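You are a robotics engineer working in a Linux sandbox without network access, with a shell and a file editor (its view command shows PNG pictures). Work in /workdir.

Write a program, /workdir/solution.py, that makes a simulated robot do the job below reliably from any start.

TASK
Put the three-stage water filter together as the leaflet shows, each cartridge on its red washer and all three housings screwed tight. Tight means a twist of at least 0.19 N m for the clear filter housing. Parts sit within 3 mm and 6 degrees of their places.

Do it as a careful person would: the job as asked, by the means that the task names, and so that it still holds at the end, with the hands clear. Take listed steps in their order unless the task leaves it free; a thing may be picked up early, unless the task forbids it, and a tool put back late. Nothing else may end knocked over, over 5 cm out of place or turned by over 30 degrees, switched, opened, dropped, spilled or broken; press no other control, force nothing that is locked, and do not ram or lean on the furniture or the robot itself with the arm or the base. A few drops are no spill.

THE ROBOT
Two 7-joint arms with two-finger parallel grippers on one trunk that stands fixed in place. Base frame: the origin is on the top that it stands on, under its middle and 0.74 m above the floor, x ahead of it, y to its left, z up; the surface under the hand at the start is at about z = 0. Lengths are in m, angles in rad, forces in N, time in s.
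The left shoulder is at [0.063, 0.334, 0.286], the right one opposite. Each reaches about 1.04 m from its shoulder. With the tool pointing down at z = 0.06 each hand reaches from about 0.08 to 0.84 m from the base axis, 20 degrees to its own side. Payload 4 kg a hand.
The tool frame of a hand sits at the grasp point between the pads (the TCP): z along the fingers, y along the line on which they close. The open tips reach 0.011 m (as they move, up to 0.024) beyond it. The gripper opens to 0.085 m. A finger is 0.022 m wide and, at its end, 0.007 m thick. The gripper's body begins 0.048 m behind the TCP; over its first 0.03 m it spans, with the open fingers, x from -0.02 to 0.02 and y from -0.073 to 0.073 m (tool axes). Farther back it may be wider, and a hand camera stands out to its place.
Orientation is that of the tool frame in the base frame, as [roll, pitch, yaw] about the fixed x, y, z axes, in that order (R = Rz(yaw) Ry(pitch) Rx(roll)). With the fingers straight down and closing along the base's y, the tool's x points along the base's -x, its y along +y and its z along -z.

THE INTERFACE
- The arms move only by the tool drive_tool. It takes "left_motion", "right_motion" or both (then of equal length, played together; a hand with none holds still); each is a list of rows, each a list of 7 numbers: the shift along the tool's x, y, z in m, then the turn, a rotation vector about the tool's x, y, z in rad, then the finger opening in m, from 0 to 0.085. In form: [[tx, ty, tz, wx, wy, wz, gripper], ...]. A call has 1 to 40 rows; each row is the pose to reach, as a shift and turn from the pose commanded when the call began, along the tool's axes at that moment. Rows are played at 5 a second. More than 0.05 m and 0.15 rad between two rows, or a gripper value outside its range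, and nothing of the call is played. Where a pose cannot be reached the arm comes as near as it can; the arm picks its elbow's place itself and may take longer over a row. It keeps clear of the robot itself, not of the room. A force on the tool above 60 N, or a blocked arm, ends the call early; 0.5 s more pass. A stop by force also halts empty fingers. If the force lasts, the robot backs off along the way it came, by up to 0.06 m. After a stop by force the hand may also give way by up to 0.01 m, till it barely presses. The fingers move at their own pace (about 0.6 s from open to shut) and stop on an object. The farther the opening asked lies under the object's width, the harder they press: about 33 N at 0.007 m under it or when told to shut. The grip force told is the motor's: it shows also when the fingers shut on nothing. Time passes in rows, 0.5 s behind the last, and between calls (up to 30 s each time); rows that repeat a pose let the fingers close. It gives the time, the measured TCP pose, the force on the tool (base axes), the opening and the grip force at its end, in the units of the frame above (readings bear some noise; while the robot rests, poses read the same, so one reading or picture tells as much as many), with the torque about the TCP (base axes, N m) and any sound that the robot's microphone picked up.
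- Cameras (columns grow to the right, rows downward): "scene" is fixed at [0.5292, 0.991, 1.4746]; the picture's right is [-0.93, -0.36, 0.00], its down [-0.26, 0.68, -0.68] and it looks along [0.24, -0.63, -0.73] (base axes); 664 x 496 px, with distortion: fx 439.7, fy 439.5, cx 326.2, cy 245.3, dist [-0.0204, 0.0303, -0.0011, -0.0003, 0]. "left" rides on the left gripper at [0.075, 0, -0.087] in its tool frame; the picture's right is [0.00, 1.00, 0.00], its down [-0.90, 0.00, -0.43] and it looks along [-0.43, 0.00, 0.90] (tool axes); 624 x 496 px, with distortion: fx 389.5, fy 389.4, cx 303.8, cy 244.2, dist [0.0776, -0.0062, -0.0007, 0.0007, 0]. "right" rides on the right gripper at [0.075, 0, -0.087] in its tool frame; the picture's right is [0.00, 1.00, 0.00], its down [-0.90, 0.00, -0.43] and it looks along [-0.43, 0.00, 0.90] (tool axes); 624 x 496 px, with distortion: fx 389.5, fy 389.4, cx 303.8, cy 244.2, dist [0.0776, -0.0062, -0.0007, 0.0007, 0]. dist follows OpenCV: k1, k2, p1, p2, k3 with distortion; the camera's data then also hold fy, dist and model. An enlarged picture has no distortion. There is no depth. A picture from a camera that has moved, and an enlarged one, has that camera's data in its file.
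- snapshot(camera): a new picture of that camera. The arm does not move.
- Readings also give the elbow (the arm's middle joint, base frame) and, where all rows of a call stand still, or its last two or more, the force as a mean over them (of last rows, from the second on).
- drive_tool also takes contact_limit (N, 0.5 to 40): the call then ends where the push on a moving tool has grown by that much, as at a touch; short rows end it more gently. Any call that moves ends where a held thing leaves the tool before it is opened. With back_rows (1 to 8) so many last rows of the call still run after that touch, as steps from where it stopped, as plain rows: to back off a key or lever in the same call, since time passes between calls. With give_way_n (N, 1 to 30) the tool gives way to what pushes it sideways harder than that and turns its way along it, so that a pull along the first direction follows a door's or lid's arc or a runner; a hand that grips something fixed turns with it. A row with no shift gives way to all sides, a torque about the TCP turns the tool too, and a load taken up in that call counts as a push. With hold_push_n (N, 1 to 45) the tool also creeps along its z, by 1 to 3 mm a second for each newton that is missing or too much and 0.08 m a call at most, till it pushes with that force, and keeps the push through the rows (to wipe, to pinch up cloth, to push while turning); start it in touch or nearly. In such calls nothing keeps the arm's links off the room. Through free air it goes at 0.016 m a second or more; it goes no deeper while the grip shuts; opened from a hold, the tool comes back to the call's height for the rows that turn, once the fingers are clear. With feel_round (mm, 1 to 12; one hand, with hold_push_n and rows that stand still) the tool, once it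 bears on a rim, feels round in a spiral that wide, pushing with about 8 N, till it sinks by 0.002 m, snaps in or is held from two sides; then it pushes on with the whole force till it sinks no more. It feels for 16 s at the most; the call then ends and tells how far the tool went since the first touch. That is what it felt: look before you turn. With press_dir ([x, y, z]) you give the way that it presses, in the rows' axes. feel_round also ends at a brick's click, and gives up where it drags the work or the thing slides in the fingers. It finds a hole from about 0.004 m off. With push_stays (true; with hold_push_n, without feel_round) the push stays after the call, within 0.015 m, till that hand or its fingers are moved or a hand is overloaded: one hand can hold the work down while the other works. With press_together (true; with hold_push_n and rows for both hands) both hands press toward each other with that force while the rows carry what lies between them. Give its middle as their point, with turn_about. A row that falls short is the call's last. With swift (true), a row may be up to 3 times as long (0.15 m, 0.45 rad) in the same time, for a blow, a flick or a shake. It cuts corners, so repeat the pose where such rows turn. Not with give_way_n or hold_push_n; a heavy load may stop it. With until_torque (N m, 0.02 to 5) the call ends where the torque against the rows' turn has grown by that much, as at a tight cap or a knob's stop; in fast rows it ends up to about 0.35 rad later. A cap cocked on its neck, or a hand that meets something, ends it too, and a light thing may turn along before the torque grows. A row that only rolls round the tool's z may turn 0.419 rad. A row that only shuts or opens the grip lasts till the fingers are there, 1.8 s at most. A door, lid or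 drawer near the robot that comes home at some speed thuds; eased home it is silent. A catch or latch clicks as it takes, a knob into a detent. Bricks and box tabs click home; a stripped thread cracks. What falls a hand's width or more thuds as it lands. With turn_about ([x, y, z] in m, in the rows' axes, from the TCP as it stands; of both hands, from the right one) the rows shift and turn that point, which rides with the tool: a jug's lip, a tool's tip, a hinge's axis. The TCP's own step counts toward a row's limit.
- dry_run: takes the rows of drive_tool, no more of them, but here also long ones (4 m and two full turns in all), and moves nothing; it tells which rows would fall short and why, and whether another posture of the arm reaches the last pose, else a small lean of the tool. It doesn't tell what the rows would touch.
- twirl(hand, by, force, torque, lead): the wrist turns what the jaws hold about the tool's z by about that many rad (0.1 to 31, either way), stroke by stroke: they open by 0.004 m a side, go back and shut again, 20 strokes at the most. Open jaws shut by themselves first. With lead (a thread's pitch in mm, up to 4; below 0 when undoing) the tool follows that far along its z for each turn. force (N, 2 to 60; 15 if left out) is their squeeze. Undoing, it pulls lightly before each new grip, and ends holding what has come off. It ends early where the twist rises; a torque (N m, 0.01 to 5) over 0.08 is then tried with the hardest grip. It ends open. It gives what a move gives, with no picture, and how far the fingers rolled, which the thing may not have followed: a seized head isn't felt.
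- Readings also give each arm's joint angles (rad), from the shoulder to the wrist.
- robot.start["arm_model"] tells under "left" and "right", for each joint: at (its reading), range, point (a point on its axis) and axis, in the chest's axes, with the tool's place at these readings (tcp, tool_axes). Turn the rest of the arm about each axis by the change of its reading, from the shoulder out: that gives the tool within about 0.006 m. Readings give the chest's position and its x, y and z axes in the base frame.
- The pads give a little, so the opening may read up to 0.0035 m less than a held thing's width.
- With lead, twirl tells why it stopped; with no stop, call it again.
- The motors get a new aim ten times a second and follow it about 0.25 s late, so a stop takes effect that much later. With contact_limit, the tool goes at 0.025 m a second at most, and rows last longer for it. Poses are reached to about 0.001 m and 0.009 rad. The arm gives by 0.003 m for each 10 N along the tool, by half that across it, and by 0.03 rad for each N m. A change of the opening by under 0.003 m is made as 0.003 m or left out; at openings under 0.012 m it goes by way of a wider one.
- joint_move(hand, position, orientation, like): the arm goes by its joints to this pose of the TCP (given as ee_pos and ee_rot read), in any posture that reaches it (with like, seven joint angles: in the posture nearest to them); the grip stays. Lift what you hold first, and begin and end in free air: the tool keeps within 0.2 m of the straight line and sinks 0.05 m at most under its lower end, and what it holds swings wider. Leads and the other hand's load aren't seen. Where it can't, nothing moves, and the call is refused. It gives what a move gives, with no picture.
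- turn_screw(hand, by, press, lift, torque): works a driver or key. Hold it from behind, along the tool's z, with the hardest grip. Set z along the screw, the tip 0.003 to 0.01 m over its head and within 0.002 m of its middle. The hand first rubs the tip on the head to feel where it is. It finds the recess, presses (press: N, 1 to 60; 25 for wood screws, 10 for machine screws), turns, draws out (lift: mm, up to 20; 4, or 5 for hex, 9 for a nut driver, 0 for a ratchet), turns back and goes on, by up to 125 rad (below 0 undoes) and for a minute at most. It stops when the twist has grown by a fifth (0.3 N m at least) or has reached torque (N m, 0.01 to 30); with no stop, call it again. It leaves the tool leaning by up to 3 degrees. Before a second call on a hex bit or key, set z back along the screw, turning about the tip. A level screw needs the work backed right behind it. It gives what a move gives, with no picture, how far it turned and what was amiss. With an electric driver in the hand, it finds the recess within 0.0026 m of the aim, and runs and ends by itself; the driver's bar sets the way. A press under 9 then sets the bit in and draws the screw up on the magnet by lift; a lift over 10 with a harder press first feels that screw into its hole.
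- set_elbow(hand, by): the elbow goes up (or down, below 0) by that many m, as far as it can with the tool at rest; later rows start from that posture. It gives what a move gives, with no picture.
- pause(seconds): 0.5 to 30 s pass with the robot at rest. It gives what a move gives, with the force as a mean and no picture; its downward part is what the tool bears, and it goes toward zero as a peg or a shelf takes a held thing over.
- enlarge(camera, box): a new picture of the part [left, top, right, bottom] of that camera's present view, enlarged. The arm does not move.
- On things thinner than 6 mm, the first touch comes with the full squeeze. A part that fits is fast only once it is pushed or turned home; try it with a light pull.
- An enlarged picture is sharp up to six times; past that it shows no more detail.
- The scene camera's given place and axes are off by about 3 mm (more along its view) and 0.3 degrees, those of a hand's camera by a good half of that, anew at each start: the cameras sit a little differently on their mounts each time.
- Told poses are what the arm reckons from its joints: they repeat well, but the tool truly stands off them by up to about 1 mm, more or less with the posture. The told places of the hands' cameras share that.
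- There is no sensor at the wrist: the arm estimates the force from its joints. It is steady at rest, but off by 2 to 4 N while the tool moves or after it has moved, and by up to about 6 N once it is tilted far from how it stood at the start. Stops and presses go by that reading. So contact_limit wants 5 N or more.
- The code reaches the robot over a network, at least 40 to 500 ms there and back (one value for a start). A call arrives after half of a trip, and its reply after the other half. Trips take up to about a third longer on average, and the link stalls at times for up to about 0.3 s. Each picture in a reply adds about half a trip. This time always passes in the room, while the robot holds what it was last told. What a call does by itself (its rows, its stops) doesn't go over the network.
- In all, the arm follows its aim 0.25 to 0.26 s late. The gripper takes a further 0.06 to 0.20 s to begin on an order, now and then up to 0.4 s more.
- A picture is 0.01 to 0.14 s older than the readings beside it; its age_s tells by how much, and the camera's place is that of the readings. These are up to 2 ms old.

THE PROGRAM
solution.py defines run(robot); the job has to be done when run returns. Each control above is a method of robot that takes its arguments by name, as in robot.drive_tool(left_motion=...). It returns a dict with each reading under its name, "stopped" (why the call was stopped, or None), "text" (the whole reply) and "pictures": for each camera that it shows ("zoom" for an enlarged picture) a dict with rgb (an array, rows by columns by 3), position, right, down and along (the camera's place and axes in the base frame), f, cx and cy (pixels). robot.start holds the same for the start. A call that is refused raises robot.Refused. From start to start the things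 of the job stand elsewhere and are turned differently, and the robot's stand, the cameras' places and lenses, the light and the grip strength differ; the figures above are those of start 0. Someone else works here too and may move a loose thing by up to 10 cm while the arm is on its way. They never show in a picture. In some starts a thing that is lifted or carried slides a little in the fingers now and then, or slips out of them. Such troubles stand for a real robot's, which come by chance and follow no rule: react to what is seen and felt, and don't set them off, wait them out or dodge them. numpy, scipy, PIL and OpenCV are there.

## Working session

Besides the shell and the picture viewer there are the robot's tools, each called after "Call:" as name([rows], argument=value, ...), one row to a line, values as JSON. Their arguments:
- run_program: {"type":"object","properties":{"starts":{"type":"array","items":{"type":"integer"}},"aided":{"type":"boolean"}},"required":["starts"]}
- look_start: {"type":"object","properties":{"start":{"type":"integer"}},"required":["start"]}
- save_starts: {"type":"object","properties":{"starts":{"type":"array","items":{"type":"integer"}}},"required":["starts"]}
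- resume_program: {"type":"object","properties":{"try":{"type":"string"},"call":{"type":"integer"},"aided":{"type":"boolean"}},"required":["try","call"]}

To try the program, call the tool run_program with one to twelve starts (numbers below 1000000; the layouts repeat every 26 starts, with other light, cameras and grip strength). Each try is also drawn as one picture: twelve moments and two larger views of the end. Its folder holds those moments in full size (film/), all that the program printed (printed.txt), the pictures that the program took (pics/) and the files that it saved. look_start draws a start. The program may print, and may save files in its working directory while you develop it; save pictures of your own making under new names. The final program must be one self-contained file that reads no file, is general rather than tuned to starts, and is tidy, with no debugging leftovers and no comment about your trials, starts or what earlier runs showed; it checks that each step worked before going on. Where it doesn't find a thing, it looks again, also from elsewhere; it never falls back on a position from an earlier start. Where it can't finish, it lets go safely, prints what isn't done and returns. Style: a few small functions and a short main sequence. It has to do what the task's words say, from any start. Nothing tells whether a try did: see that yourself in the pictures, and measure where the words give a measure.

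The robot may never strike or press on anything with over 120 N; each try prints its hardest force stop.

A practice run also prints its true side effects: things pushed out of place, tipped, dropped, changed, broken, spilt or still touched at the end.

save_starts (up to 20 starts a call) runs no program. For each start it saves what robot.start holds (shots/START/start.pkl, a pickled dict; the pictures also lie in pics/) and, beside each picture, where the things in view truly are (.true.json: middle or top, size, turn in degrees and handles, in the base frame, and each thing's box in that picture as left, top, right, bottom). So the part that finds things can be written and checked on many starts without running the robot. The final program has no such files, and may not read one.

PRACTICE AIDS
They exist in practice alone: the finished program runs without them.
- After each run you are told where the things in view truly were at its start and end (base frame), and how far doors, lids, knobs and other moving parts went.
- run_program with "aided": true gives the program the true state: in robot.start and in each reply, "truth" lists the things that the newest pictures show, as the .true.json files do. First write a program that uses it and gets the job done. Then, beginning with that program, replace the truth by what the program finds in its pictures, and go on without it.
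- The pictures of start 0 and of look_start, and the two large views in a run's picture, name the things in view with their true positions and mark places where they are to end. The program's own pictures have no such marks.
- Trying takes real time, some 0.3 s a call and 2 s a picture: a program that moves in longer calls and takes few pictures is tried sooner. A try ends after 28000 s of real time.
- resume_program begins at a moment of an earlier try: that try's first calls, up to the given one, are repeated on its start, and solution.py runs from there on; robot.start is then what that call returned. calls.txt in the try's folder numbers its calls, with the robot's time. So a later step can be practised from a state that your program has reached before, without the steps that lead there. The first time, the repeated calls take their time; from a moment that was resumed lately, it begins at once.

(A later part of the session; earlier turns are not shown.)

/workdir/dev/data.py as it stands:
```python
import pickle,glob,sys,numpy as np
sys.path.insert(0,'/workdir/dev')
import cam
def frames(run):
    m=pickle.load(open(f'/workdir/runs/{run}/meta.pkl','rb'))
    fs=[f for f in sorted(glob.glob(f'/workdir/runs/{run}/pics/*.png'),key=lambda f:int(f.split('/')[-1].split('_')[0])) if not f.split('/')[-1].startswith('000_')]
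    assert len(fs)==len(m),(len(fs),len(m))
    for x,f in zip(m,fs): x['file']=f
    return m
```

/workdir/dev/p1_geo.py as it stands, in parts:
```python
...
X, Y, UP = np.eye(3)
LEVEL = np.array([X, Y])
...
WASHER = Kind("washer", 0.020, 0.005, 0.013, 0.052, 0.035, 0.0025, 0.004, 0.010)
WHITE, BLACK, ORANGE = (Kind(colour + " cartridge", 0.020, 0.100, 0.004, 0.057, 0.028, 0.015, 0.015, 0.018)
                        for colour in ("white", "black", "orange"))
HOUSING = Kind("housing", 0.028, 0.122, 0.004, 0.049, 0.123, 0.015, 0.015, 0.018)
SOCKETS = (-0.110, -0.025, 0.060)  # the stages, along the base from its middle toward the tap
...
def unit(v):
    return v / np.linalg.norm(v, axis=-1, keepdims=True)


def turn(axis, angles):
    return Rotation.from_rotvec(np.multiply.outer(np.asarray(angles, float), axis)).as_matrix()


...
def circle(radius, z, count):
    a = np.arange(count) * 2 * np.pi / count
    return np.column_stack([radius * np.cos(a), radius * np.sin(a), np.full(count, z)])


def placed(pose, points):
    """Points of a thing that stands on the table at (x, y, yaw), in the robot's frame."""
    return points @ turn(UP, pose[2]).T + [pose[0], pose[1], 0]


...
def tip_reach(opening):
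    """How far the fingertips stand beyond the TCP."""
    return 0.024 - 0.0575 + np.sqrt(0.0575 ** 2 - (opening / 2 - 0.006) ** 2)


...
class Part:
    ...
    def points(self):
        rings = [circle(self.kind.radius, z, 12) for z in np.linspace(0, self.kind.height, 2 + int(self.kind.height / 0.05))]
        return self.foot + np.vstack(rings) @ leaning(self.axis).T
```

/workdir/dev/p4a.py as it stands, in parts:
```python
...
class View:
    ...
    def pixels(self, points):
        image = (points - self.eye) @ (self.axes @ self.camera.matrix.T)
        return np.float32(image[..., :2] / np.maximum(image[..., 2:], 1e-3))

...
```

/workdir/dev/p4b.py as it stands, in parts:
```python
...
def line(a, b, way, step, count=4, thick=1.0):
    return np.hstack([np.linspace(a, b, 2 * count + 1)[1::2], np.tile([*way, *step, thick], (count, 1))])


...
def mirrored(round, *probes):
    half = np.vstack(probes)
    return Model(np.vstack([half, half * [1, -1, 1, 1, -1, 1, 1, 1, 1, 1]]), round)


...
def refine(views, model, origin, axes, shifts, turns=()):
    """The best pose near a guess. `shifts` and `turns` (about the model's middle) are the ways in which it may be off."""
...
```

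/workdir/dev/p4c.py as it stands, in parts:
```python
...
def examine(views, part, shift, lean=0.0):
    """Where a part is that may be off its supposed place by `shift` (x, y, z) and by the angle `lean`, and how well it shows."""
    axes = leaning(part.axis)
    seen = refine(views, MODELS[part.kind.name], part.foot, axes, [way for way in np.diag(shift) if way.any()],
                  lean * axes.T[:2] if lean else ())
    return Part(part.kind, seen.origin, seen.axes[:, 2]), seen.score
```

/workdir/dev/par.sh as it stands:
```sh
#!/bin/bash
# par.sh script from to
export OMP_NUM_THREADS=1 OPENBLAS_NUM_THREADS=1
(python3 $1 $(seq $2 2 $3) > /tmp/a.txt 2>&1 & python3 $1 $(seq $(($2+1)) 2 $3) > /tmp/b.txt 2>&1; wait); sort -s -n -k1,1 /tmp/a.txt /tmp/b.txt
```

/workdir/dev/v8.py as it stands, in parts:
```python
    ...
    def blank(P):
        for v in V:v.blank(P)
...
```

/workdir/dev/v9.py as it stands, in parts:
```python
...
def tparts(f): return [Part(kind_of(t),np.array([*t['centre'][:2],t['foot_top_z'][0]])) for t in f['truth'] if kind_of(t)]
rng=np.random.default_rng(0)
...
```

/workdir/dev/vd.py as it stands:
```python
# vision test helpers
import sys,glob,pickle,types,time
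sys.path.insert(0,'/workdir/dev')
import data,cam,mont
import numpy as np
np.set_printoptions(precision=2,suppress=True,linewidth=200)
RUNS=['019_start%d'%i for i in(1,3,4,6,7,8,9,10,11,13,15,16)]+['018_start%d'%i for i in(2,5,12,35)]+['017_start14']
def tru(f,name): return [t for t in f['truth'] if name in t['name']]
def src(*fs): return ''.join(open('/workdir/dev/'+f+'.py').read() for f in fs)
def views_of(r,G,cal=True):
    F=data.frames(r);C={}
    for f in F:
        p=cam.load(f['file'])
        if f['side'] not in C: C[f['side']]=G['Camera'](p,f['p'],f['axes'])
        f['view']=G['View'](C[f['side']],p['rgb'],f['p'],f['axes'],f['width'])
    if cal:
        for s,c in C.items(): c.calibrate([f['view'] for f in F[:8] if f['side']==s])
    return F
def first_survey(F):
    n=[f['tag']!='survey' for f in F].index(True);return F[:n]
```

```bash
cd /workdir/dev; cat > v10.py <<'E'
from v9 import *
def raised(model,z): return model.probes+np.append(z*UP,np.zeros(7))
def stack(kinds,loose=0):
    P=[MODELS['socket'].probes]
    if WASHER in kinds and len(kinds)==1: P.append(raised(MODELS['washer'],.052)[np.linalg.norm(MODELS['washer'].probes[:,:2],axis=1)>.01])
    if len(kinds)>1: P.append(raised(MODELS[kinds[1].name],.057))
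    return Model(np.vstack(P),True)
def tbase(f):
    t=tru(f,'base')[0];return np.array([*t['centre'][:2],np.radians(t['yaw'])])
if __name__=='__main__':
  R=[]
  for n in map(int,sys.argv[1:]):
    F=views_of(RUNS[n],globals())
    for i,f in enumerate(F):
        if f['tag'][0]=='peek':
            name,stage=f['tag'][1:];v=f['view'];A=f['axes']
            P=min([p for p in tparts(f) if name in p.kind.name],key=lambda p:np.linalg.norm((p.foot+p.kind.height*UP-f['p'])));k=P.kind
            T=min([t for t in f['truth'] if name in t['name']],key=lambda t:np.linalg.norm(np.array(t['centre'])-P.middle))
            foot=f['p']-((k.height-k.depth)*UP-(tip_reach(2*k.radius)-k.pad)*A[:,2])
            a,s=examine([v],Part(k,foot),[.004,.004,.006],0.05)
            H=turn(UP,np.arctan2(A[1,0],A[0,0]))
            e=(a.middle-T['centre'])@H*1e3
            v.blank(a.points()) if k is not HOUSING else None
            kinds={'washer':[],'cartridge':[WASHER],'housing':[WASHER,(WHITE,BLACK,ORANGE)[stage]]}[name]
            seat=placed(tbase(f),np.array([SOCKETS[stage],0,0]))
            S=refine([v],stack(kinds),seat+np.append(rng.uniform(-.002,.002,2),0),np.eye(3),0.005*LEVEL)
            es=(S.origin-seat)@H*1e3
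            print(n,name[:4],stage,f"tilt {np.degrees(np.arcsin(-A[2,0])):4.0f} mid",e.round(1),'lean',(np.degrees(a.axis@H)[:2]).round(1),T['tilt'],f'{s:.2f}','nom',((a.foot-foot)@H*1e3).round(1),'seat',es[:2].round(1),f'{S.score:.2f}','rel',(e-es)[:2].round(1))
E
time ./par.sh v10.py 0 16 | sort -s -k2,2 | cut -c1-170 > /tmp/o.txt; grep wash /tmp/o.txt | awk 'NR%2'; grep cart /tmp/o.txt | awk 'NR%2'; grep hous /tmp/o.txt
```

```text
0 wash 0 tilt  -10 mid [-1.9 -0.3 -4.2] lean [-0.3  0.9] 0 0.73 nom [-0.7 -0.1 -4.5] seat [ 1.7 -0.2] 0.62 rel [-3.5 -0.1]
0 wash 2 tilt  -20 mid [ 0.1  0.2 -3.6] lean [ 4.8 -2.6] 2 0.73 nom [-0.2  0.  -3.3] seat [-1.3  0.3] 0.47 rel [ 1.4 -0.2]
1 wash 1 tilt   20 mid [-4.9  0.9 -3.2] lean [-0.7  1.6] 1 0.59 nom [-3.3 -0.1 -3.4] seat [-3.   0.4] 0.38 rel [-1.9  0.5]
2 wash 0 tilt   10 mid [-2.8  0.6 -3.5] lean [-2.1  1.6] 2 0.57 nom [-3.6 -0.1 -3.9] seat [-2.3 -0.4] 0.39 rel [-0.5  1. ]
2 wash 2 tilt  -20 mid [ 0.4 -0.8 -3.9] lean [2.8 4.5] 0 0.73 nom [-0.8 -0.1 -3.3] seat [-1.3  0.1] 0.50 rel [ 1.8 -1. ]
3 wash 1 tilt  -10 mid [-1.1 -0.6 -4.9] lean [1.2 1.1] 1 0.68 nom [-1.3 -0.1 -4.6] seat [ 1.1 -0.1] 0.61 rel [-2.2 -0.5]
4 wash 0 tilt  -40 mid [ 0.2 -0.3 -2.9] lean [ 0.6 -1.5] 0 0.73 nom [ 0.3 -0.  -1.7] seat [-1.7 -0.1] 0.41 rel [ 1.9 -0.3]
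4 wash 2 tilt  -40 mid [ 1.1  0.  -2.5] lean [-0.3 -0.8] 0 0.70 nom [ 0.2  0.  -3.2] seat [-1.3  0.5] 0.39 rel [ 2.4 -0.5]
5 wash 1 tilt  -10 mid [-1.  -0.2 -4.9] lean [2.5 1.4] 1 0.60 nom [-0.5 -0.1 -4.1] seat [ 1.5 -0.3] 0.62 rel [-2.5  0. ]
6 wash 0 tilt    0 mid [-2.2  0.1 -3.8] lean [-2.2 -0.9] 1 0.67 nom [-1.3  0.2 -3.6] seat [2.5 0.6] 0.44 rel [-4.7 -0.4]
6 wash 2 tilt  -20 mid [ 0.1  0.1 -4.3] lean [ 4.8 -0.4] 1 0.71 nom [ 0.4  0.2 -4.5] seat [-0.6  1.1] 0.49 rel [ 0.6 -0.9]
7 wash 1 tilt   20 mid [-4.7  0.5 -3.7] lean [-0.9 -0.9] 1 0.61 nom [-4.2  0.  -3.8] seat [-1.8  0.6] 0.40 rel [-2.9 -0.1]
8 wash 0 tilt  -10 mid [-1.3 -0.  -5.8] lean [2.1 0.8] 1 0.71 nom [-1.3 -0.1 -6. ] seat [2.9 0.7] 0.57 rel [-4.2 -0.8]
8 wash 2 tilt   30 mid [-8.6 -0.4 -3.9] lean [ 0.2 -1.8] 2 0.42 nom [-8.7  0.  -3.5] seat [-2.  -0.5] 0.38 rel [-6.6  0.1]
9 wash 1 tilt  -10 mid [-0.9  0.2 -4.5] lean [0.9 0.6] 1 0.65 nom [-1.4  0.  -4.2] seat [ 1.8 -1.1] 0.65 rel [-2.7  1.3]
10 wash 0 tilt   10 mid [-3.8 -0.1 -4.8] lean [-0.4  3. ] 3 0.60 nom [-4.  -0.3 -3.8] seat [-1.  -0.5] 0.39 rel [-2.8  0.4]
10 wash 2 tilt  -20 mid [ 0.7  0.4 -3.1] lean [ 1.6 -0. ] 1 0.74 nom [ 0.2 -0.1 -2.2] seat [-0.3  0.4] 0.49 rel [ 0.9 -0.1]
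11 wash 1 tilt   20 mid [-4.5  0.2 -3.6] lean [-1.5 -1.1] 1 0.58 nom [-2.6 -0.1 -2.9] seat [-1.8  0.3] 0.39 rel [-2.7 -0.1]
12 wash 0 tilt  -10 mid [-1.2  0.6 -4.5] lean [ 2.3 -2.9] 1 0.71 nom [-2.   0.1 -4.3] seat [1.2 0.6] 0.62 rel [-2.4  0. ]
13 wash 0 tilt   30 mid [-7.8  0.4 -3.8] lean [0.2 1. ] 1 0.47 nom [-7.5 -0.  -4.2] seat [-2.3  0.4] 0.35 rel [-5.6 -0.1]
13 wash 2 tilt   30 mid [-5.8  0.2 -3.1] lean [-0.4  0.2] 0 0.40 nom [-5.6 -0.  -3. ] seat [-1.9  0.8] 0.36 rel [-3.8 -0.6]
14 wash 1 tilt    0 mid [-0.7  1.3 -3.9] lean [-0.7 -0.7] 0 0.64 nom [-1.1  0.1 -3.2] seat [2.8 0.5] 0.43 rel [-3.4  0.9]
15 wash 0 tilt   10 mid [-0.8 -0.3 -2.3] lean [-2.5 -1.5] 1 0.59 nom [-1.3  0.1 -2.3] seat [-0.4 -0.6] 0.40 rel [-0.4  0.3]
15 wash 2 tilt   30 mid [-8.2  0.1 -4.5] lean [ 1.5 -0.4] 1 0.45 nom [-8.6  0.2 -3.9] seat [-1.6 -0.6] 0.37 rel [-6.6  0.7]
16 wash 1 tilt  -10 mid [-1.  -0.  -4.6] lean [-0.3  1.4] 1 0.74 nom [-0.7  0.1 -3.8] seat [1.6 0.6] 0.66 rel [-2.6 -0.6]
0 cart 0 tilt   -0 mid [-0.8  0.2 -1.6] lean [ 0.3 -0.8] 1 0.69 nom [-0.6  1.1 -1.4] seat [-0.2 -0.4] 0.64 rel [-0.6  0.6]
0 cart 2 tilt   20 mid [-4.7 -0.1 -3.6] lean [ 1.5 -0.1] 0 0.74 nom [-7.2 -0.  -3.6] seat [0.8 0.1] 0.44 rel [-5.5 -0.2]
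1 cart 1 tilt    0 mid [ 0.5  0.2 -2.8] lean [ 1.4 -0.6] 1 0.63 nom [ 0.7  0.9 -3.6] seat [0.9 0.3] 0.64 rel [-0.4 -0.1]
2 cart 0 tilt    0 mid [ 0.3  0.1 -1.7] lean [0.4 0.1] 0 0.73 nom [-0.3 -0.1 -1.1] seat [1.2 0.3] 0.62 rel [-0.9 -0.2]
2 cart 2 tilt   20 mid [-2.8  0.1 -1.5] lean [ 2.9 -0.3] 0 0.78 nom [-7.   0.4 -1.3] seat [ 0.6 -1.8] 0.43 rel [-3.3  1.8]
3 cart 1 tilt    0 mid [-0.7  0.1 -1.8] lean [-0.   0.6] 0 0.69 nom [-0.6 -0.8 -2.2] seat [ 0.1 -0. ] 0.63 rel [-0.7  0.1]
4 cart 0 tilt   30 mid [ 1.6  0.  -0.8] lean [-0.3 -0.4] 0 0.47 nom [ 1.4  0.5 -0.7] seat [0.6 0.3] 0.48 rel [ 1.  -0.2]
4 cart 2 tilt   10 mid [-1.7  0.3 -3.6] lean [-0.1 -0.2] 0 0.68 nom [-1.2  0.4 -2.8] seat [ 0.2 -0. ] 0.54 rel [-1.9  0.4]
5 cart 1 tilt   -0 mid [-0.1 -0.5 -1.7] lean [-0.  -0.6] 0 0.68 nom [-0.   0.7 -1.8] seat [ 0.1 -0.2] 0.63 rel [-0.2 -0.3]
6 cart 0 tilt   -0 mid [-0.3  0.5 -2. ] lean [ 0.2 -0.4] 0 0.71 nom [-0.2  0.7 -2. ] seat [1.3 0.4] 0.61 rel [-1.6  0.1]
6 cart 2 tilt   20 mid [-5.8 -0.4 -3.2] lean [ 1.4 -0.3] 0 0.78 nom [-7.6  0.6 -3.5] seat [-0.4 -0.8] 0.41 rel [-5.4  0.4]
7 cart 1 tilt   -0 mid [ 0.1 -0.7 -2.3] lean [-0.5 -0.3] 0 0.61 nom [ 0.9  0.5 -2.2] seat [ 1.3 -0. ] 0.64 rel [-1.3 -0.6]
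8 cart 0 tilt   10 mid [-1.1 -0.4 -2.7] lean [ 0.4 -0. ] 0 0.67 nom [-1.6 -0.  -1.7] seat [-0.4  1.1] 0.55 rel [-0.7 -1.5]
8 cart 2 tilt   10 mid [-1.9 -0.2 -3.2] lean [0.7 0.1] 0 0.70 nom [-2.7 -0.2 -2.8] seat [-0.  -0.5] 0.56 rel [-1.8  0.3]
9 cart 1 tilt    0 mid [-0.8 -0.7 -2.4] lean [0.3 0.2] 0 0.69 nom [-0.2 -0.4 -1.6] seat [-0.6 -0.7] 0.66 rel [-0.2  0. ]
10 cart 0 tilt   -0 mid [-0.5  0.3 -1.3] lean [ 0.3 -0.7] 1 0.70 nom [-0.5  1.  -1.4] seat [1.2 0.3] 0.67 rel [-1.7  0. ]
10 cart 2 tilt   20 mid [-3.5  0.1 -1.3] lean [ 3.  -0.5] 1 0.73 nom [-7.   0.5 -1.6] seat [-0.8 -0.1] 0.46 rel [-2.7  0.2]
11 cart 1 tilt    0 mid [-1.6  0.2 -3.4] lean [ 0.1 -0.5] 0 0.69 nom [-0.5  0.7 -2.9] seat [-0.6  0.2] 0.61 rel [-1. -0.]
13 cart 0 tilt   10 mid [-0.5  0.4 -1.8] lean [ 1.  -0.1] 1 0.62 nom [-0.7  0.2 -1.9] seat [-0.  1.] 0.57 rel [-0.5 -0.6]
13 cart 2 tilt   30 mid [-5.5 -0.  -2.4] lean [ 5.3 -0.2] 4 0.68 nom [-11.4   0.2  -3.1] seat [1.  0.2] 0.37 rel [-6.5 -0.2]
14 cart 1 tilt   -0 mid [-0.9  0.2 -2.9] lean [-0.3  0.7] 1 0.59 nom [ 0.4 -1.  -3. ] seat [0.7 0.4] 0.62 rel [-1.6 -0.2]
15 cart 0 tilt    0 mid [ 0.6 -0.3 -1.9] lean [ 0.3 -0.3] 0 0.66 nom [-0.5  0.3 -1.7] seat [ 1.4 -0.3] 0.60 rel [-0.9 -0.1]
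15 cart 2 tilt   20 mid [-5.6 -0.4 -2.8] lean [ 1.8 -0.1] 0 0.79 nom [-6.6  0.3 -3. ] seat [-0.1 -0.2] 0.41 rel [-5.5 -0.2]
16 cart 1 tilt    0 mid [ 0.3  0.3 -2.6] lean [ 0.4 -0.3] 0 0.68 nom [-1.1  0.5 -3. ] seat [0.1 0.4] 0.63 rel [ 0.2 -0.1]
0 hous 2 tilt   30 mid [-3.2  0.4 -2.2] lean [-0.6  0.5] 0 0.49 nom [-2.8 -0.3 -2.6] seat [0.1 0.4] 0.59 rel [-3.3 -0. ]
0 hous 1 tilt   10 mid [-1.2  0.9  0.1] lean [0.2 0.4] 0 0.45 nom [-1.4 -0.  -0.2] seat [-0.3 -0.8] 0.63 rel [-0.9  1.7]
0 hous 0 tilt   10 mid [-0.7 -0.7 -0.8] lean [0.1 0.3] 0 0.49 nom [-1.8 -0.5 -0.6] seat [-0.  -0.3] 0.53 rel [-0.7 -0.5]
1 hous 2 tilt   30 mid [-2.8  0.3 -2.4] lean [-0.7 -0.4] 0 0.47 nom [-2.5  0.7 -2.4] seat [ 1.8 -0.7] 0.63 rel [-4.6  0.9]
1 hous 1 tilt   20 mid [-0.1 -0.2  1.2] lean [ 0.1 -0.4] 0 0.47 nom [-0.7  0.2  1.4] seat [1.2 1.4] 0.57 rel [-1.3 -1.6]
1 hous 0 tilt   10 mid [-0.2  0.1 -0.6] lean [-0.7 -0.2] 0 0.48 nom [ 0.2  0.7 -2.9] seat [0.7 0.6] 0.61 rel [-0.9 -0.4]
2 hous 2 tilt   30 mid [-3.1 -0.2 -1.8] lean [-0.1 -0. ] 1 0.49 nom [-2.5  0.1 -1.9] seat [ 0.5 -0.7] 0.64 rel [-3.6  0.5]
2 hous 1 tilt   20 mid [-1.  -0.2  0.3] lean [0.5 0.5] 0 0.41 nom [-1.4 -0.4  1.2] seat [-0.8  0.6] 0.60 rel [-0.1 -0.9]
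2 hous 0 tilt   10 mid [-0.5  0.1 -0.3] lean [-0.2  0.1] 0 0.45 nom [-0.4  0.3 -0.1] seat [-0.4 -0. ] 0.58 rel [-0.1  0.1]
3 hous 2 tilt   30 mid [-3.9  0.2 -2.6] lean [-0.8 -0.3] 0 0.49 nom [-2.6  0.2 -2.3] seat [ 1.  -0.8] 0.63 rel [-5.   1.1]
3 hous 1 tilt   20 mid [-1.3  0.3 -1.3] lean [ 0.2 -0.3] 0 0.39 nom [-1.7  0.6 -1. ] seat [-0.1  0.6] 0.61 rel [-1.2 -0.3]
3 hous 0 tilt   10 mid [-2.7 -0.8 -4.3] lean [-1.  -0.5] 0 0.47 nom [-2.7  0.4 -3.3] seat [-0.4 -0.3] 0.55 rel [-2.3 -0.5]
4 hous 2 tilt   -0 mid [ 1.5 -0.7  4.1] lean [ 0.1 -0.1] 0 0.37 nom [ 0.7 -0.3  5.2] seat [0.4 0.9] 0.48 rel [ 1.1 -1.6]
4 hous 1 tilt   10 mid [-0.8  1.1  0.3] lean [-0.1 -0. ] 0 0.47 nom [-1.9  0.3  0.2] seat [-0.2  0.4] 0.56 rel [-0.6  0.7]
4 hous 0 tilt   30 mid [-0.2  0.9  0.5] lean [ 1.5 -0.3] 1 0.47 nom [-2.1  0.8  0.6] seat [1.1 1. ] 0.57 rel [-1.4 -0.1]
5 hous 2 tilt   30 mid [-2.4 -0.4 -1.8] lean [-0.1 -0.5] 0 0.44 nom [-4.1  0.5 -1.8] seat [ 1.1 -0.7] 0.63 rel [-3.5  0.3]
5 hous 1 tilt   10 mid [-1.  -0.1  0.6] lean [0.2 0. ] 0 0.44 nom [-1.  -0.6  0.7] seat [0.2 0.2] 0.62 rel [-1.2 -0.3]
6 hous 2 tilt   30 mid [-1.3 -0.3 -0.3] lean [ 0.6 -0.4] 0 0.45 nom [-2.7  0.6 -0.3] seat [0.8 0.1] 0.68 rel [-2.1 -0.5]
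6 hous 1 tilt   20 mid [-0.9 -0.  -0.5] lean [ 0.1 -0.6] 1 0.51 nom [-1.2  1.4  0.7] seat [ 0. -0.] 0.54 rel [-1.  0.]
7 hous 2 tilt   30 mid [0.  0.6 2. ] lean [1.4 0.7] 1 0.50 nom [-1.2 -0.7  1.8] seat [0.4 0.4] 0.60 rel [-0.4  0.2]
7 hous 1 tilt   20 mid [-1.   0.8  1.6] lean [1.9 0.4] 2 0.43 nom [-2.4 -0.8 -2.5] seat [-1.1 -0.2] 0.63 rel [0.1 1.1]
7 hous 0 tilt   10 mid [-1.5  0.   0.4] lean [ 0.6 -0.4] 1 0.44 nom [-2.   0.3 -5.4] seat [-1.3 -0.1] 0.59 rel [-0.2  0.2]
8 hous 2 tilt   30 mid [-2.6 -0.4 -1.7] lean [-0.7 -0.1] 0 0.50 nom [-2.5 -0.3 -1.7] seat [ 0.  -0.6] 0.62 rel [-2.7  0.3]
9 hous 2 tilt   30 mid [-2.4  0.6 -1.9] lean [1.1 0.3] 2 0.48 nom [-3.  -0.2 -4.5] seat [1.3 0. ] 0.62 rel [-3.7  0.6]
9 hous 1 tilt   20 mid [-3.4  1.2 -3.1] lean [-0.7  0.2] 0 0.43 nom [-2.5 -0.2 -3.5] seat [-0.1  1.3] 0.58 rel [-3.3 -0.1]
9 hous 0 tilt   10 mid [-0.7  0.6  0.1] lean [-0.   0.2] 0 0.47 nom [-1.3 -0.1 -0.3] seat [ 1.2 -0.7] 0.61 rel [-1.9  1.3]
10 hous 2 tilt   30 mid [ 1.  -1.4  1.4] lean [ 1.1 -1.2] 0 0.49 nom [0.2 0.7 1.4] seat [ 0.8 -0.5] 0.57 rel [ 0.2 -0.9]
10 hous 1 tilt   20 mid [ 0.1 -0.4  0.1] lean [ 0.5 -0.3] 0 0.48 nom [-1.3  0.4  0.2] seat [1.4 0.1] 0.63 rel [-1.4 -0.5]
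10 hous 0 tilt   10 mid [-0.6 -0.3  0.1] lean [-0.5 -0.7] 0 0.49 nom [0.8 0.9 0.1] seat [ 2.  -0.4] 0.63 rel [-2.7  0. ]
11 hous 2 tilt   30 mid [-1.5  1.1 -1.1] lean [ 0.6 -0.6] 1 0.46 nom [-2.3  1.5 -0.4] seat [1.2 0.8] 0.66 rel [-2.8  0.4]
11 hous 1 tilt   20 mid [-0.2  1.1  1. ] lean [ 0.9 -0.6] 1 0.44 nom [-2.4  1.5  1.3] seat [0.1 1.3] 0.64 rel [-0.3 -0.2]
11 hous 0 tilt   10 mid [-1.2  1.1 -0.1] lean [-0.5 -1.3] 0 0.46 nom [-1.1  1.6  0.5] seat [0.9 1.1] 0.61 rel [-2.1  0. ]
13 hous 2 tilt  -10 mid [0.4 0.1 1.5] lean [-0.9  0.5] 0 0.37 nom [ 1.2 -0.7  2.4] seat [ 0.7 -0.3] 0.48 rel [-0.3  0.4]
13 hous 1 tilt  -10 mid [-1.5  0.2 -2.1] lean [-1.2 -0.5] 0 0.30 nom [ 0.8  1.  -2. ] seat [0.1 0.1] 0.43 rel [-1.7  0. ]
14 hous 2 tilt    0 mid [-1.1 -0.5 -0.3] lean [0.  0.1] 0 0.43 nom [-1.1 -0.2 -0.6] seat [ 0.5 -0.5] 0.51 rel [-1.6 -0.1]
15 hous 2 tilt   30 mid [0.  0.  0.4] lean [ 0.4 -0.2] 0 0.44 nom [-1.5 -0.  -0.8] seat [ 1.4 -0.8] 0.66 rel [-1.4  0.8]
16 hous 2 tilt   30 mid [-2.6  0.2 -2.6] lean [-0.7 -0.3] 0 0.47 nom [-2.4  0.5 -2.5] seat [ 0.4 -0.4] 0.53 rel [-3.   0.6]
16 hous 1 tilt   20 mid [-0.  -0.   0.3] lean [ 0.4 -0.2] 0 0.44 nom [-0.5  0.4  0.9] seat [ 0.3 -0.1] 0.56 rel [-0.3  0.1]
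real	0m10.189s
user	0m19.012s
sys	0m0.779s
```

```bash
cd /workdir/dev; cat > v11.py <<'E'
from v10 import *
for r in RUNS:
    F=data.frames(r);out=[]
    for i,f in enumerate(F):
        if f['tag'][0]=='peek':
            name,stage=f['tag'][1:];A=f['axes']
            P=min([p for p in tparts(f) if name in p.kind.name],key=lambda p:np.linalg.norm((p.foot+p.kind.height*UP-f['p'])));k=P.kind
            T=min([t for t in f['truth'] if name in t['name']],key=lambda t:np.linalg.norm(np.array(t['centre'])-P.middle))
            foot=f['p']-((k.height-k.depth)*UP-(tip_reach(2*k.radius)-k.pad)*A[:,2])
            H=turn(UP,np.arctan2(A[1,0],A[0,0]))
            e=(T['centre']-Part(k,foot).middle)@H*1e3
            out.append(f"{name[0]}{np.degrees(np.arcsin(-A[2,0])):.0f}[{e[0]:.1f} {e[1]:.1f} {e[2]:.1f}]{T['tilt']}")
    print(r[4:],' '.join(out))
E
python3 v11.py
```

```text
start1 w-10[1.1 0.2 -0.2]0 w-10[0.0 -0.3 0.8]1 w-20[-0.1 -0.2 0.4]2 c-0[0.4 0.3 0.2]1 c-0[-1.3 -1.0 -0.3]0 c20[-1.1 0.0 -0.1]0 h30[-0.3 -0.2 -0.4]0 h10[-0.1 -0.5 -0.3]0 h10[-1.0 0.6 0.2]0
start3 w-10[0.0 0.9 0.8]2 w20[1.6 -0.9 -0.1]1 w30[1.1 -0.7 -0.2]0 c-0[0.5 0.4 0.2]1 c0[1.4 0.2 -0.8]1 c20[-0.1 0.9 0.1]0 h30[-0.5 0.0 0.0]0 h20[-0.5 -0.0 0.1]0 h10[-0.4 0.4 -2.3]0
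start4 w10[-0.9 -0.6 -0.4]2 w-10[-0.3 -0.2 -0.4]0 w-20[-1.1 1.0 0.6]0 c0[-0.2 -0.1 0.6]0 c-0[-0.8 0.1 0.3]0 c20[-1.7 0.1 0.1]0 h30[0.5 0.3 -0.1]1 h20[0.1 0.3 0.8]0 h10[-0.1 0.3 0.2]0
start6 w10[0.2 -0.3 0.6]1 w-10[-0.2 0.5 0.3]1 w-20[-0.0 -0.4 -0.0]1 c0[-0.1 -0.4 -0.2]0 c0[0.1 -0.4 -0.4]0 c20[0.1 1.0 0.1]1 h30[0.5 -0.3 0.2]0 h20[-0.1 -0.1 0.3]0 h10[-1.1 0.7 1.0]0
start7 w-40[0.1 0.2 1.2]0 w-40[-0.2 0.7 -0.8]1 w-40[-1.0 -0.0 -0.7]0 c30[-0.4 0.1 0.1]0 c30[0.3 -0.4 0.3]0 c10[0.4 -0.1 0.8]0 h-0[-0.7 0.3 1.1]0 h10[-1.3 -0.9 -0.1]0 h30[-0.2 -0.4 0.1]1
start8 w10[-0.4 0.1 0.4]0 w-10[0.6 0.2 0.8]1 w-20[-0.7 -0.0 0.6]2 c0[-0.9 0.0 0.2]0 c-0[0.1 0.7 -0.1]0 c20[-1.0 0.3 -0.8]0 h30[-1.8 0.4 0.0]0 h10[0.2 -0.5 0.1]0
start9 w0[0.8 0.0 0.2]1 w-10[-1.6 -0.5 2.9]2 w-20[0.5 0.0 -0.2]1 c-0[0.3 -0.1 -0.0]0 c0[0.3 -0.0 0.4]0 c20[-0.6 0.7 -0.3]0 h30[-0.8 0.5 -0.1]0 h20[-0.1 0.7 1.1]1
start10 w10[-1.4 0.4 0.3]1 w20[0.4 -0.5 -0.1]1 w20[0.5 -0.5 0.1]0 c0[-0.4 0.3 -0.0]0 c-0[0.4 1.0 0.1]0 c20[1.9 0.6 0.0]0 h30[0.3 -0.6 -0.2]1 h20[0.7 -1.2 -4.2]2 h10[0.1 -0.2 -5.8]1
start11 w-10[0.1 0.0 -0.2]1 w20[0.5 0.2 0.6]0 w30[-0.1 0.4 0.4]2 c10[-0.2 0.4 1.1]0 c-0[-0.0 0.3 -5.2]1 c10[-0.2 0.0 0.4]0 h30[-0.6 -0.0 0.0]0
start13 w10[-0.5 0.3 0.6]1 w-10[-0.5 -0.1 0.3]1 w-20[-0.1 0.5 0.9]0 c0[0.3 0.7 -0.4]0 c0[0.8 0.5 0.8]0 c20[1.3 0.6 -0.6]0 h30[0.5 -0.6 -2.6]2 h20[0.2 -1.2 -0.4]0 h10[-0.6 -0.5 -0.3]0
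start15 w10[-0.2 -0.0 1.0]3 w-10[0.4 0.5 0.3]1 w-20[-0.4 -0.5 0.9]1 c-0[0.2 0.1 -0.1]1 c-0[-1.3 -0.5 0.5]0 c20[-0.8 0.0 -0.4]1 h30[0.4 0.8 0.0]0 h20[-0.9 0.4 0.1]0 h10[0.9 0.5 0.1]0
start16 w10[-1.1 0.1 -0.5]1 w20[1.8 -0.3 0.8]1 w-20[-1.1 0.7 -0.3]1 c-0[0.0 0.6 -0.2]0 c0[1.2 0.1 0.5]0 c20[-0.4 0.3 -0.2]0 h30[-0.2 -0.2 0.7]1 h20[-1.3 -0.4 0.3]1 h10[-0.4 -0.8 0.6]0
start2 w-10[-0.7 -0.7 0.2]1 w20[1.3 -0.4 0.4]0
start5 w30[0.3 -0.4 -0.4]1 w30[0.4 0.0 1.1]1 w30[0.1 -0.2 0.0]0 c10[0.6 -0.3 -0.0]1 c20[-0.4 -0.2 0.1]1 c30[-1.2 0.0 -0.9]4 h-10[-0.2 -0.3 1.0]0 h-10[1.1 0.3 0.1]0
start12 w0[0.6 -1.2 -0.4]2 w0[-0.4 -1.2 0.7]0 w10[0.1 -1.5 0.5]1 c0[0.5 1.2 0.4]1 c-0[1.1 -0.6 -0.1]1 c10[0.6 -0.7 -0.0]0 h0[-0.0 0.5 -0.3]0
start35 w10[-0.6 0.3 0.1]1 w20[0.4 -0.4 0.5]1 w30[-0.3 0.1 0.6]1 c0[-0.8 0.4 0.2]0 c-0[0.1 0.3 -0.1]1 c20[0.5 0.6 -0.2]0 h30[-1.1 -0.2 -1.2]0
start14 w-10[1.0 0.3 -0.2]1 w-10[0.2 0.2 0.8]1 w-20[0.5 -0.1 1.2]2 c-0[-0.1 -0.9 0.3]1 c0[-1.1 -0.1 -0.4]0 c20[-0.6 0.2 0.4]0 h30[-0.6 0.0 0.1]0 h20[-0.0 0.2 0.6]0
```

```bash
cd /workdir/dev; cat >> vd.py <<'E'
def overlay(v,model,origin,axes,zoom=4,half=70,centre=None):
    import cv2
    img=cv2.remap(v.rgb,*v.camera.maps,cv2.INTER_LINEAR)
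    fr=axes
    if model.round:
        ac=np.cross(axes[:,2],v.eye-origin);ac/=np.linalg.norm(ac);fr=np.stack([np.cross(ac,axes[:,2]),ac,axes[:,2]],1)
    P=v.pixels(origin+model.probes[:,:3]@fr.T);Q=v.pixels(origin+(model.probes[:,:3]+0.001*model.probes[:,3:6])@fr.T)
    c=P.mean(0) if centre is None else v.pixels(centre)
    M=np.array([[zoom,0,zoom*(half-c[0])],[0,zoom,zoom*(half-c[1])]],float)
    out=cv2.warpAffine(img,M,(2*half*zoom,2*half*zoom),flags=cv2.INTER_CUBIC)
    for p,q in zip(P,Q):
        a=M@[*p,1];b=M@[*q,1];cv2.circle(out,tuple(np.int32(a.round())),2,(0,255,0),-1);cv2.line(out,tuple(np.int32(a.round())),tuple(np.int32(b.round())),(255,255,0),1)
    return out
def sheet(imgs,cols,name='/workdir/view/m.png'):
    from PIL import Image
    h,w=imgs[0].shape[:2];rows=-(-len(imgs)//cols);S=np.zeros((rows*h,cols*w,3),np.uint8)
    for i,m in enumerate(imgs):S[i//cols*h:(i//cols+1)*h,i%cols*w:(i%cols+1)*w]=m
    Image.fromarray(S).save(name)
E
cat > v12.py <<'E'
from v10 import *
I=[]
for n,st in((6,0),(8,2),(4,0),(1,1),(0,0),(0,2)):
    F=views_of(RUNS[n],globals());f=[f for f in F if f['tag']==('peek','washer',st)][0];v=f['view']
    seat=placed(tbase(f),np.array([SOCKETS[st],0,0]))
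    m=Model(np.vstack([MODELS['socket'].probes,mirrored(True,arc(.006,.072,(1,0),BRIGHT,count=5),arc(.006,.052,(1,0),BRIGHT,(0,90),count=3)).probes]),True)
    I.append(overlay(v,m,seat,np.eye(3),3,90))
sheet(I,3)
E
python3 v12.py
```

```text
(no output)
```

View /workdir/view/m.png

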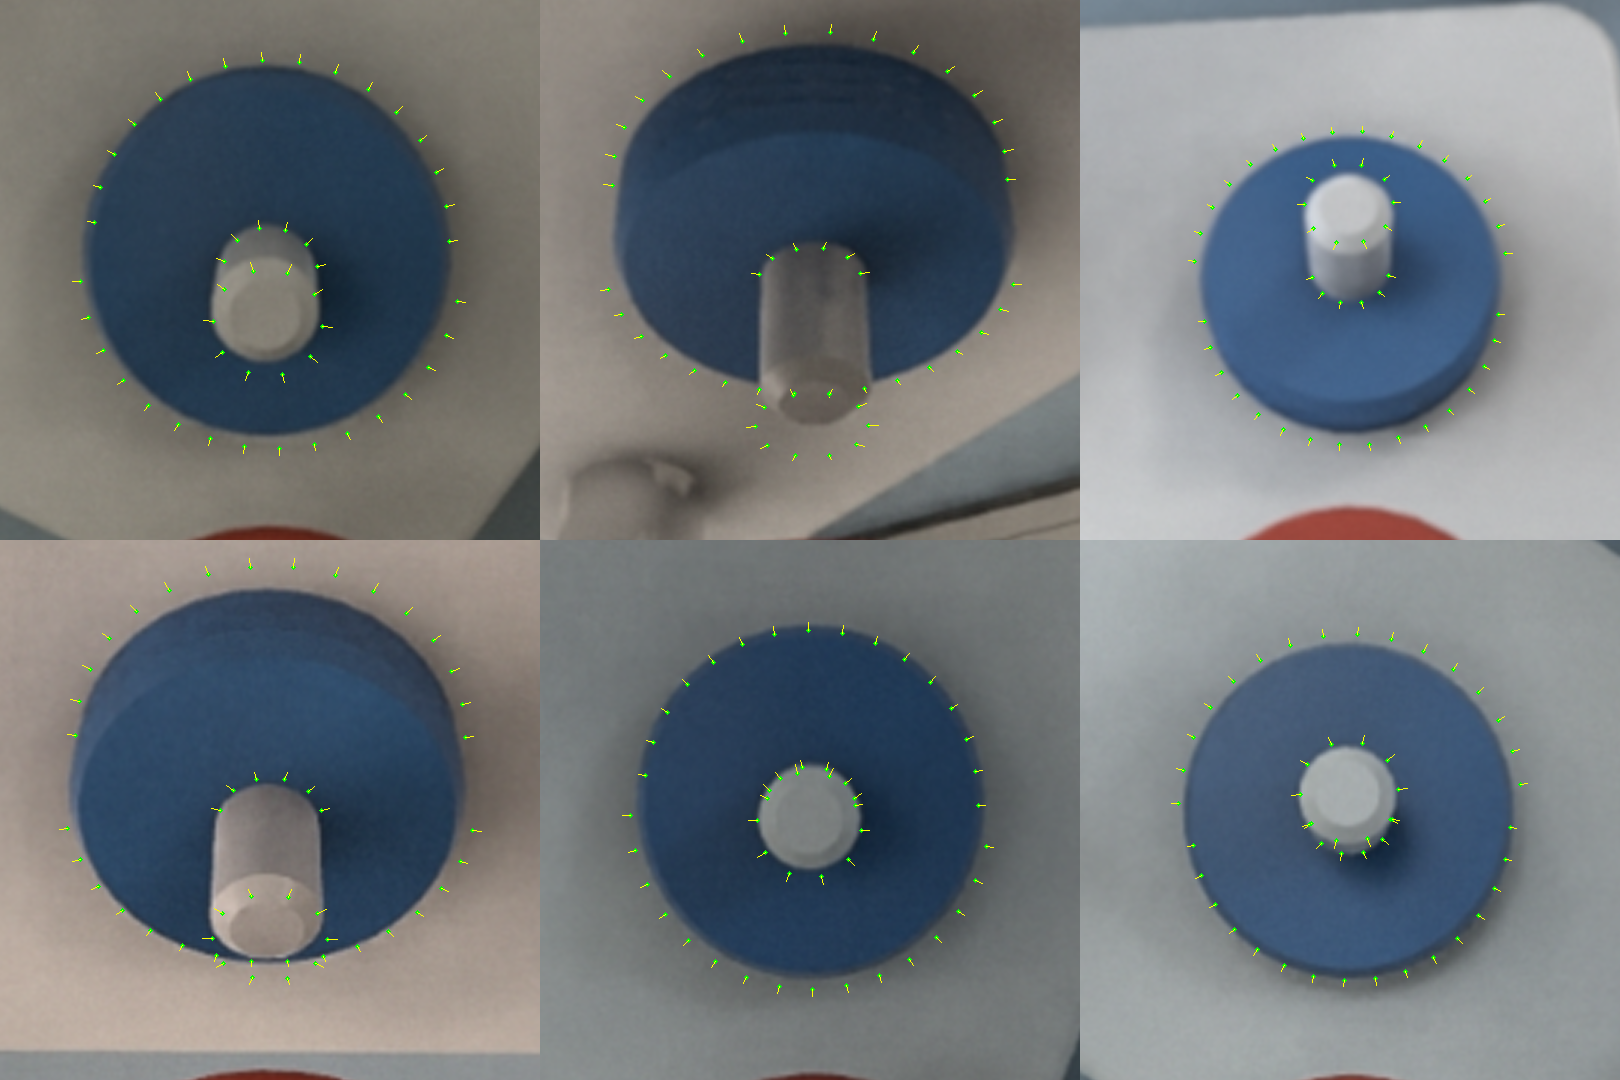

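```bash
cd /workdir/dev; cat > cal.py <<'E'
from v10 import *
from scipy.optimize import least_squares
from scipy.ndimage import gaussian_filter1d
def calibrate(groups,obs,iters=3,prior=0.0008,free=(1,1,0)):
    """groups: name->(r,z,way,step,span) or flank (r,(lo,hi),None,step); obs: (view,origin)"""
    names=list(groups);par=np.array([[groups[k][0],groups[k][1] if groups[k][2] is not None else 0] for k in names],float);off=np.zeros((len(obs),3));par0=par.copy()
    def pts(k,r,z,v,o):
        g=groups[k]
        if g[2] is None: a=np.full(6,np.arccos(r/np.linalg.norm((v.eye-o)[:2]).clip(1.01*r)));zz=np.linspace(*g[1],6)
        else: a=np.radians(np.linspace(*g[4],17)[1::2]);zz=np.full(8,z)
        a=np.append(a,-a)+np.arctan2(*(v.eye-o)[1::-1]);zz=np.append(zz,zz)
        out=np.column_stack([np.cos(a),np.sin(a),0*a]);T=np.cross(UP,out) if g[2] is not None else np.tile(UP,(len(a),1))
        w=g[2] or (1,0)
        return o+r*out+zz[:,None]*UP,T,w[0]*out+w[1]*UP,out
    for it in range(iters):
        rows=[];rhs=[];tag=[]
        for j,(v,o) in enumerate(obs):
            for i,k in enumerate(names):
                P,T,W,O=pts(k,*par[i],v,o+off[j]);px=lambda Q:v.pixels(Q).astype(float);p=px(P);e=1e-3
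                t=unit(px(P+e*T)-p);n=np.column_stack([-t[:,1],t[:,0]]);n*=np.sign(((px(P+e*W)-p)*n).sum(1))[:,None]
                R=7 if it==0 else 3.5;s=np.arange(-R,R+.01,.25)
                c=cv2.remap(v.image,np.float32(p[:,None]+s[:,None]*n[:,None]),None,cv2.INTER_LINEAR,borderValue=[np.nan]*3)@np.array(groups[k][3],float)
                d=-np.gradient(gaussian_filter1d(c,3,axis=1,mode='nearest'),axis=1)*4
                for m in range(len(P)):
                    if not np.isfinite(d[m]).all():continue
                    b=d[m].argmax()
                    if b in(0,len(s)-1) or d[m,b]<0.08:continue
                    sc=np.linalg.norm(P[m]-v.eye)/390;J=lambda D:((px(P[m]+e*D)-p[m])@n[m])/e*sc
                    r=np.zeros(par.size+off.size);r[2*i]=J(O[m]);r[2*i+1]=J(UP) if groups[k][2] is not None else 0
                    r[par.size+3*j:par.size+3*j+3]=[J(X),J(Y),J(UP)]
                    rows.append(r);rhs.append(s[b]*sc);tag.append(i)
        A=np.array(rows);b=np.array(rhs);w=np.ones(len(b));tag=np.array(tag)
        lam=np.append(np.full(par.size,1/0.003),np.tile([1/prior if f else 1e5 for f in free],len(obs)));cur=np.append(par-par0,off)
        for _ in range(8):
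            Aw=A*(w/0.0008)[:,None];x=np.linalg.solve(Aw.T@Aw+np.diag(lam**2),Aw.T@(b*w/0.0008)-lam**2*cur)
            res=b-A@x;w=1/np.sqrt(1+(res/0.0003)**2)
        par+=x[:par.size].reshape(-1,2);off+=x[par.size:].reshape(-1,3)
    for i,k in enumerate(names):print(f'  {k}: r {par[i,0]*1e3:.2f} z {par[i,1]*1e3:.2f} n {(tag==i).sum()} res {np.median(np.abs(res[tag==i]))*1e3:.2f}')
    H=np.array([o@turn(UP,np.arctan2(v.axes[1,0],v.axes[0,0])) for o,(v,_) in zip(off,obs)])*1e3
    print('  views',len(obs),'mean',H.mean(0),'std',H.std(0))
ALL=[f for r in RUNS for f in views_of(r,globals()) if f['tag']!='survey' and len(f['tag'])>1]
def seat_of(f,z=0):return placed(tbase(f),np.array([SOCKETS[f['tag'][2]],0,z]))
def picks(name):
    O=[]
    for f in ALL:
        if f['tag'][0]=='pick' and f['tag'][1] in name:
            c=[p for p in tparts(f) if name in p.kind.name and p.foot[2]<.03]
            if c:
                P=min(c,key=lambda p:np.linalg.norm((p.foot-f['p'])[:2]))
                if np.linalg.norm((P.foot-f['p'])[:2])<.02:O.append((f['view'],np.append(P.foot[:2],P.kind.rest)))
    return O
if __name__=='__main__':
    print('socket');calibrate({'foot':(.023,.04,(1,0),2*BLUE,(0,80)),'far':(.023,.051,(1,0),2*BLUE,(100,180)),'spigfoot':(.0056,.052,(1,0),-2*BLUE,(0,80)),'tip':(.0056,.069,(1,0),-2*BLUE,(100,180))},
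      [(f['view'],seat_of(f)) for f in ALL if f['tag'][:2]==('peek','washer')])
    W={'near':(.02,0,(1,0),2*RED,(0,80)),'far':(.02,.005,(1,0),2*RED,(100,180)),'hnear':(.00675,.005,(-1,0),2*RED,(0,80)),'hfar':(.00675,0,(-1,0),2*RED,(100,180))}
    print('washer');calibrate(W,picks('washer'))
    print('washer seated');calibrate({k:W[k] for k in('near','far')},[(f['view'],seat_of(f,.052)) for f in ALL if f['tag'][:2] in(('check','washer'),('peek','cartridge'))])
    pale=2*BRIGHT-5*BLUE
    for name,side in(('white',0*BLUE),('black',-4*BRIGHT),('orange',-2*BLUE-2*BRIGHT)):
        C={'hole':(.0068,.1,(-1,0),3*BRIGHT,(0,180)),'far':(.02,.1,(1,.5),pale,(90,180)),'foot':(.02,0,(1,-1),pale,(0,70)),'flank':(.02,(.015,.085),None,pale+side)}
        if side.any():C.update(lo=(.02,.007,(1,-1),side,(0,70)),hi=(.02,.093,(-1,1),side,(0,70)))
        print(name);calibrate(C,picks(name+' cartridge'))
    print('housing');calibrate({'foot':(.028,0,(1,-1),TINT,(0,80)),'ring':(.028,.011,(-1,1),7*BLUE,(0,70)),'riblo':(.0285,.082,(.3,-2),7*BLUE,(0,70)),'ribhi':(.0285,.114,(-.3,2),7*BLUE,(0,70)),
      'flank':(.0282,(.084,.112),None,TINT),'far':(.0285,.112,(1,.5),TINT,(90,180))},picks('housing'))
E
time python3 cal.py
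```

```text
socket
  foot: r 23.56 z 40.99 n 800 res 0.21
  far: r 22.40 z 50.17 n 760 res 0.11
  spigfoot: r 6.29 z 51.72 n 797 res 0.09
  tip: r 6.31 z 67.18 n 682 res 0.09
  views 50 mean [ 0.37  0.04 -0.  ] std [0.57 0.53 0.  ]
washer
  near: r 20.11 z 0.45 n 1600 res 0.15
  far: r 19.96 z 3.37 n 1600 res 0.10
  hnear: r 5.91 z 3.40 n 1600 res 0.16
  hfar: r 5.67 z 3.64 n 1600 res 0.10
  views 100 mean [0.14 0.07 0.  ] std [0.53 0.53 0.  ]
washer seated
  near: r 20.64 z 0.64 n 1568 res 0.13
  far: r 20.87 z 1.32 n 1563 res 0.13
  views 98 mean [ 0.07  0.08 -0.  ] std [0.59 0.57 0.  ]
white
  hole: r 6.38 z 98.24 n 512 res 0.13
  far: r 20.02 z 98.33 n 373 res 0.10
  foot: r 20.01 z -0.21 n 475 res 0.19
  flank: r 19.91 z 0.00 n 382 res 0.12
  views 32 mean [ 0.05  0.04 -0.  ] std [0.35 0.55 0.  ]
black
  hole: r 6.38 z 98.20 n 512 res 0.13
  far: r 19.92 z 98.27 n 507 res 0.10
  foot: r 20.61 z 2.49 n 377 res 0.18
  flank: r 19.54 z 0.00 n 322 res 0.14
  lo: r 19.14 z 5.99 n 496 res 0.19
  hi: r 19.99 z 91.30 n 512 res 0.10
  views 32 mean [ 0.02  0.22 -0.  ] std [0.47 0.4  0.  ]
orange
  hole: r 6.39 z 98.47 n 512 res 0.12
  far: r 19.87 z 98.66 n 507 res 0.11
  foot: r 19.30 z 7.44 n 496 res 0.15
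  flank: r 19.69 z 0.00 n 384 res 0.22
  lo: r 19.31 z 7.12 n 496 res 0.17
  hi: r 19.94 z 91.91 n 493 res 0.10
  views 32 mean [-0.04  0.19  0.  ] std [0.5  0.44 0.  ]
housing
  foot: r 28.57 z 4.88 n 992 res 0.21
  ring: r 27.17 z 11.57 n 1048 res 0.17
  riblo: r 27.56 z 80.52 n 734 res 0.55
  ribhi: r 26.57 z 113.09 n 848 res 0.52
  flank: r 27.94 z 0.00 n 981 res 0.23
  far: r 27.62 z 113.65 n 1172 res 0.32
  views 82 mean [-0.08  0.36  0.  ] std [0.52 0.45 0.  ]
real	0m19.799s
user	0m21.510s
sys	0m3.044s
```

```bash
cd /workdir/dev; cat > v13.py <<'E'
from v9 import *
D=[]
for r in RUNS:
    F=views_of(r,globals(),cal=False)
    for s in('left','right'):
        V=[f['view'] for f in F[:8] if f['side']==s];c=V[0].camera;e=c.eye.copy();c.calibrate(V);D.append(np.r_[e-[.075,0,-.087],c.eye-e]*1e3)
D=np.array(D);print(D.mean(0),D.std(0));print(D[:10])
E
python3 v13.py; cat cam.py
```

```text
[ 0.03 -0.09 -0.36  0.06  0.36  0.45] [0.96 0.78 0.7  1.61 1.35 1.95]
[[ 0.2   0.89 -0.9   1.95 -0.89 -1.74]
 [-0.35 -0.93  0.5   2.3   1.8  -2.94]
 [ 0.58 -1.34 -1.15 -0.88  1.88  3.53]
 [ 0.3  -0.13  0.4  -1.8  -0.63 -2.14]
 [ 1.53 -1.24 -1.06 -0.36  3.46  0.73]
 [-0.8  -0.06  0.2  -0.14 -0.7   1.24]
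 [ 1.66  0.57 -0.99 -2.35  0.4   3.37]
 [ 0.47 -0.6   0.35 -0.65  1.96  1.52]
 [-0.92  0.52 -0.85  0.09  0.47  3.18]
 [ 1.23  0.56  0.28 -3.01 -0.68 -0.4 ]]
import numpy as np, cv2, json
np.set_printoptions(precision=4,suppress=True,linewidth=200)
def load(path):
    path=path[:-4] if path.endswith('.png') else path
    p=json.load(open(path+'.json'))
    p={k:(np.array(v) if isinstance(v,list) else v) for k,v in p.items()}
    p['rgb']=cv2.imread(path+'.png')[:,:,::-1].copy()
    return p
def KD(p):
    return np.array([[p['f'],0,p['cx']],[0,p.get('fy',p['f']),p['cy']],[0,0,1]]),np.array(p.get('dist',np.zeros(5)),float)
def Rc(p): return np.array([p['right'],p['down'],p['along']])
def ray(p,uv):
    K,D=KD(p);n=cv2.undistortPoints(np.array(uv,float).reshape(-1,1,2),K,D).reshape(-1,2)
    d=np.c_[n,np.ones(len(n))]@Rc(p);return d/np.linalg.norm(d,axis=1)[:,None]
def onz(p,uv,z):
    d=ray(p,uv);return p['position']+d*((z-p['position'][2])/d[:,2])[:,None]
def proj(p,X):
    K,D=KD(p);c=(np.array(X,float).reshape(-1,3)-p['position'])@Rc(p).T
    return cv2.projectPoints(c,np.zeros(3),np.zeros(3),K,D)[0].reshape(-1,2)
def tri(obs):
    A=np.zeros((3,3));b=np.zeros(3)
    for p,uv in obs:
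        d=ray(p,uv)[0];M=np.eye(3)-np.outer(d,d);A+=M;b+=M@p['position']
    X=np.linalg.solve(A,b)
    return X,[np.round(proj(p,X)[0]-uv,1) for p,uv in obs]
```

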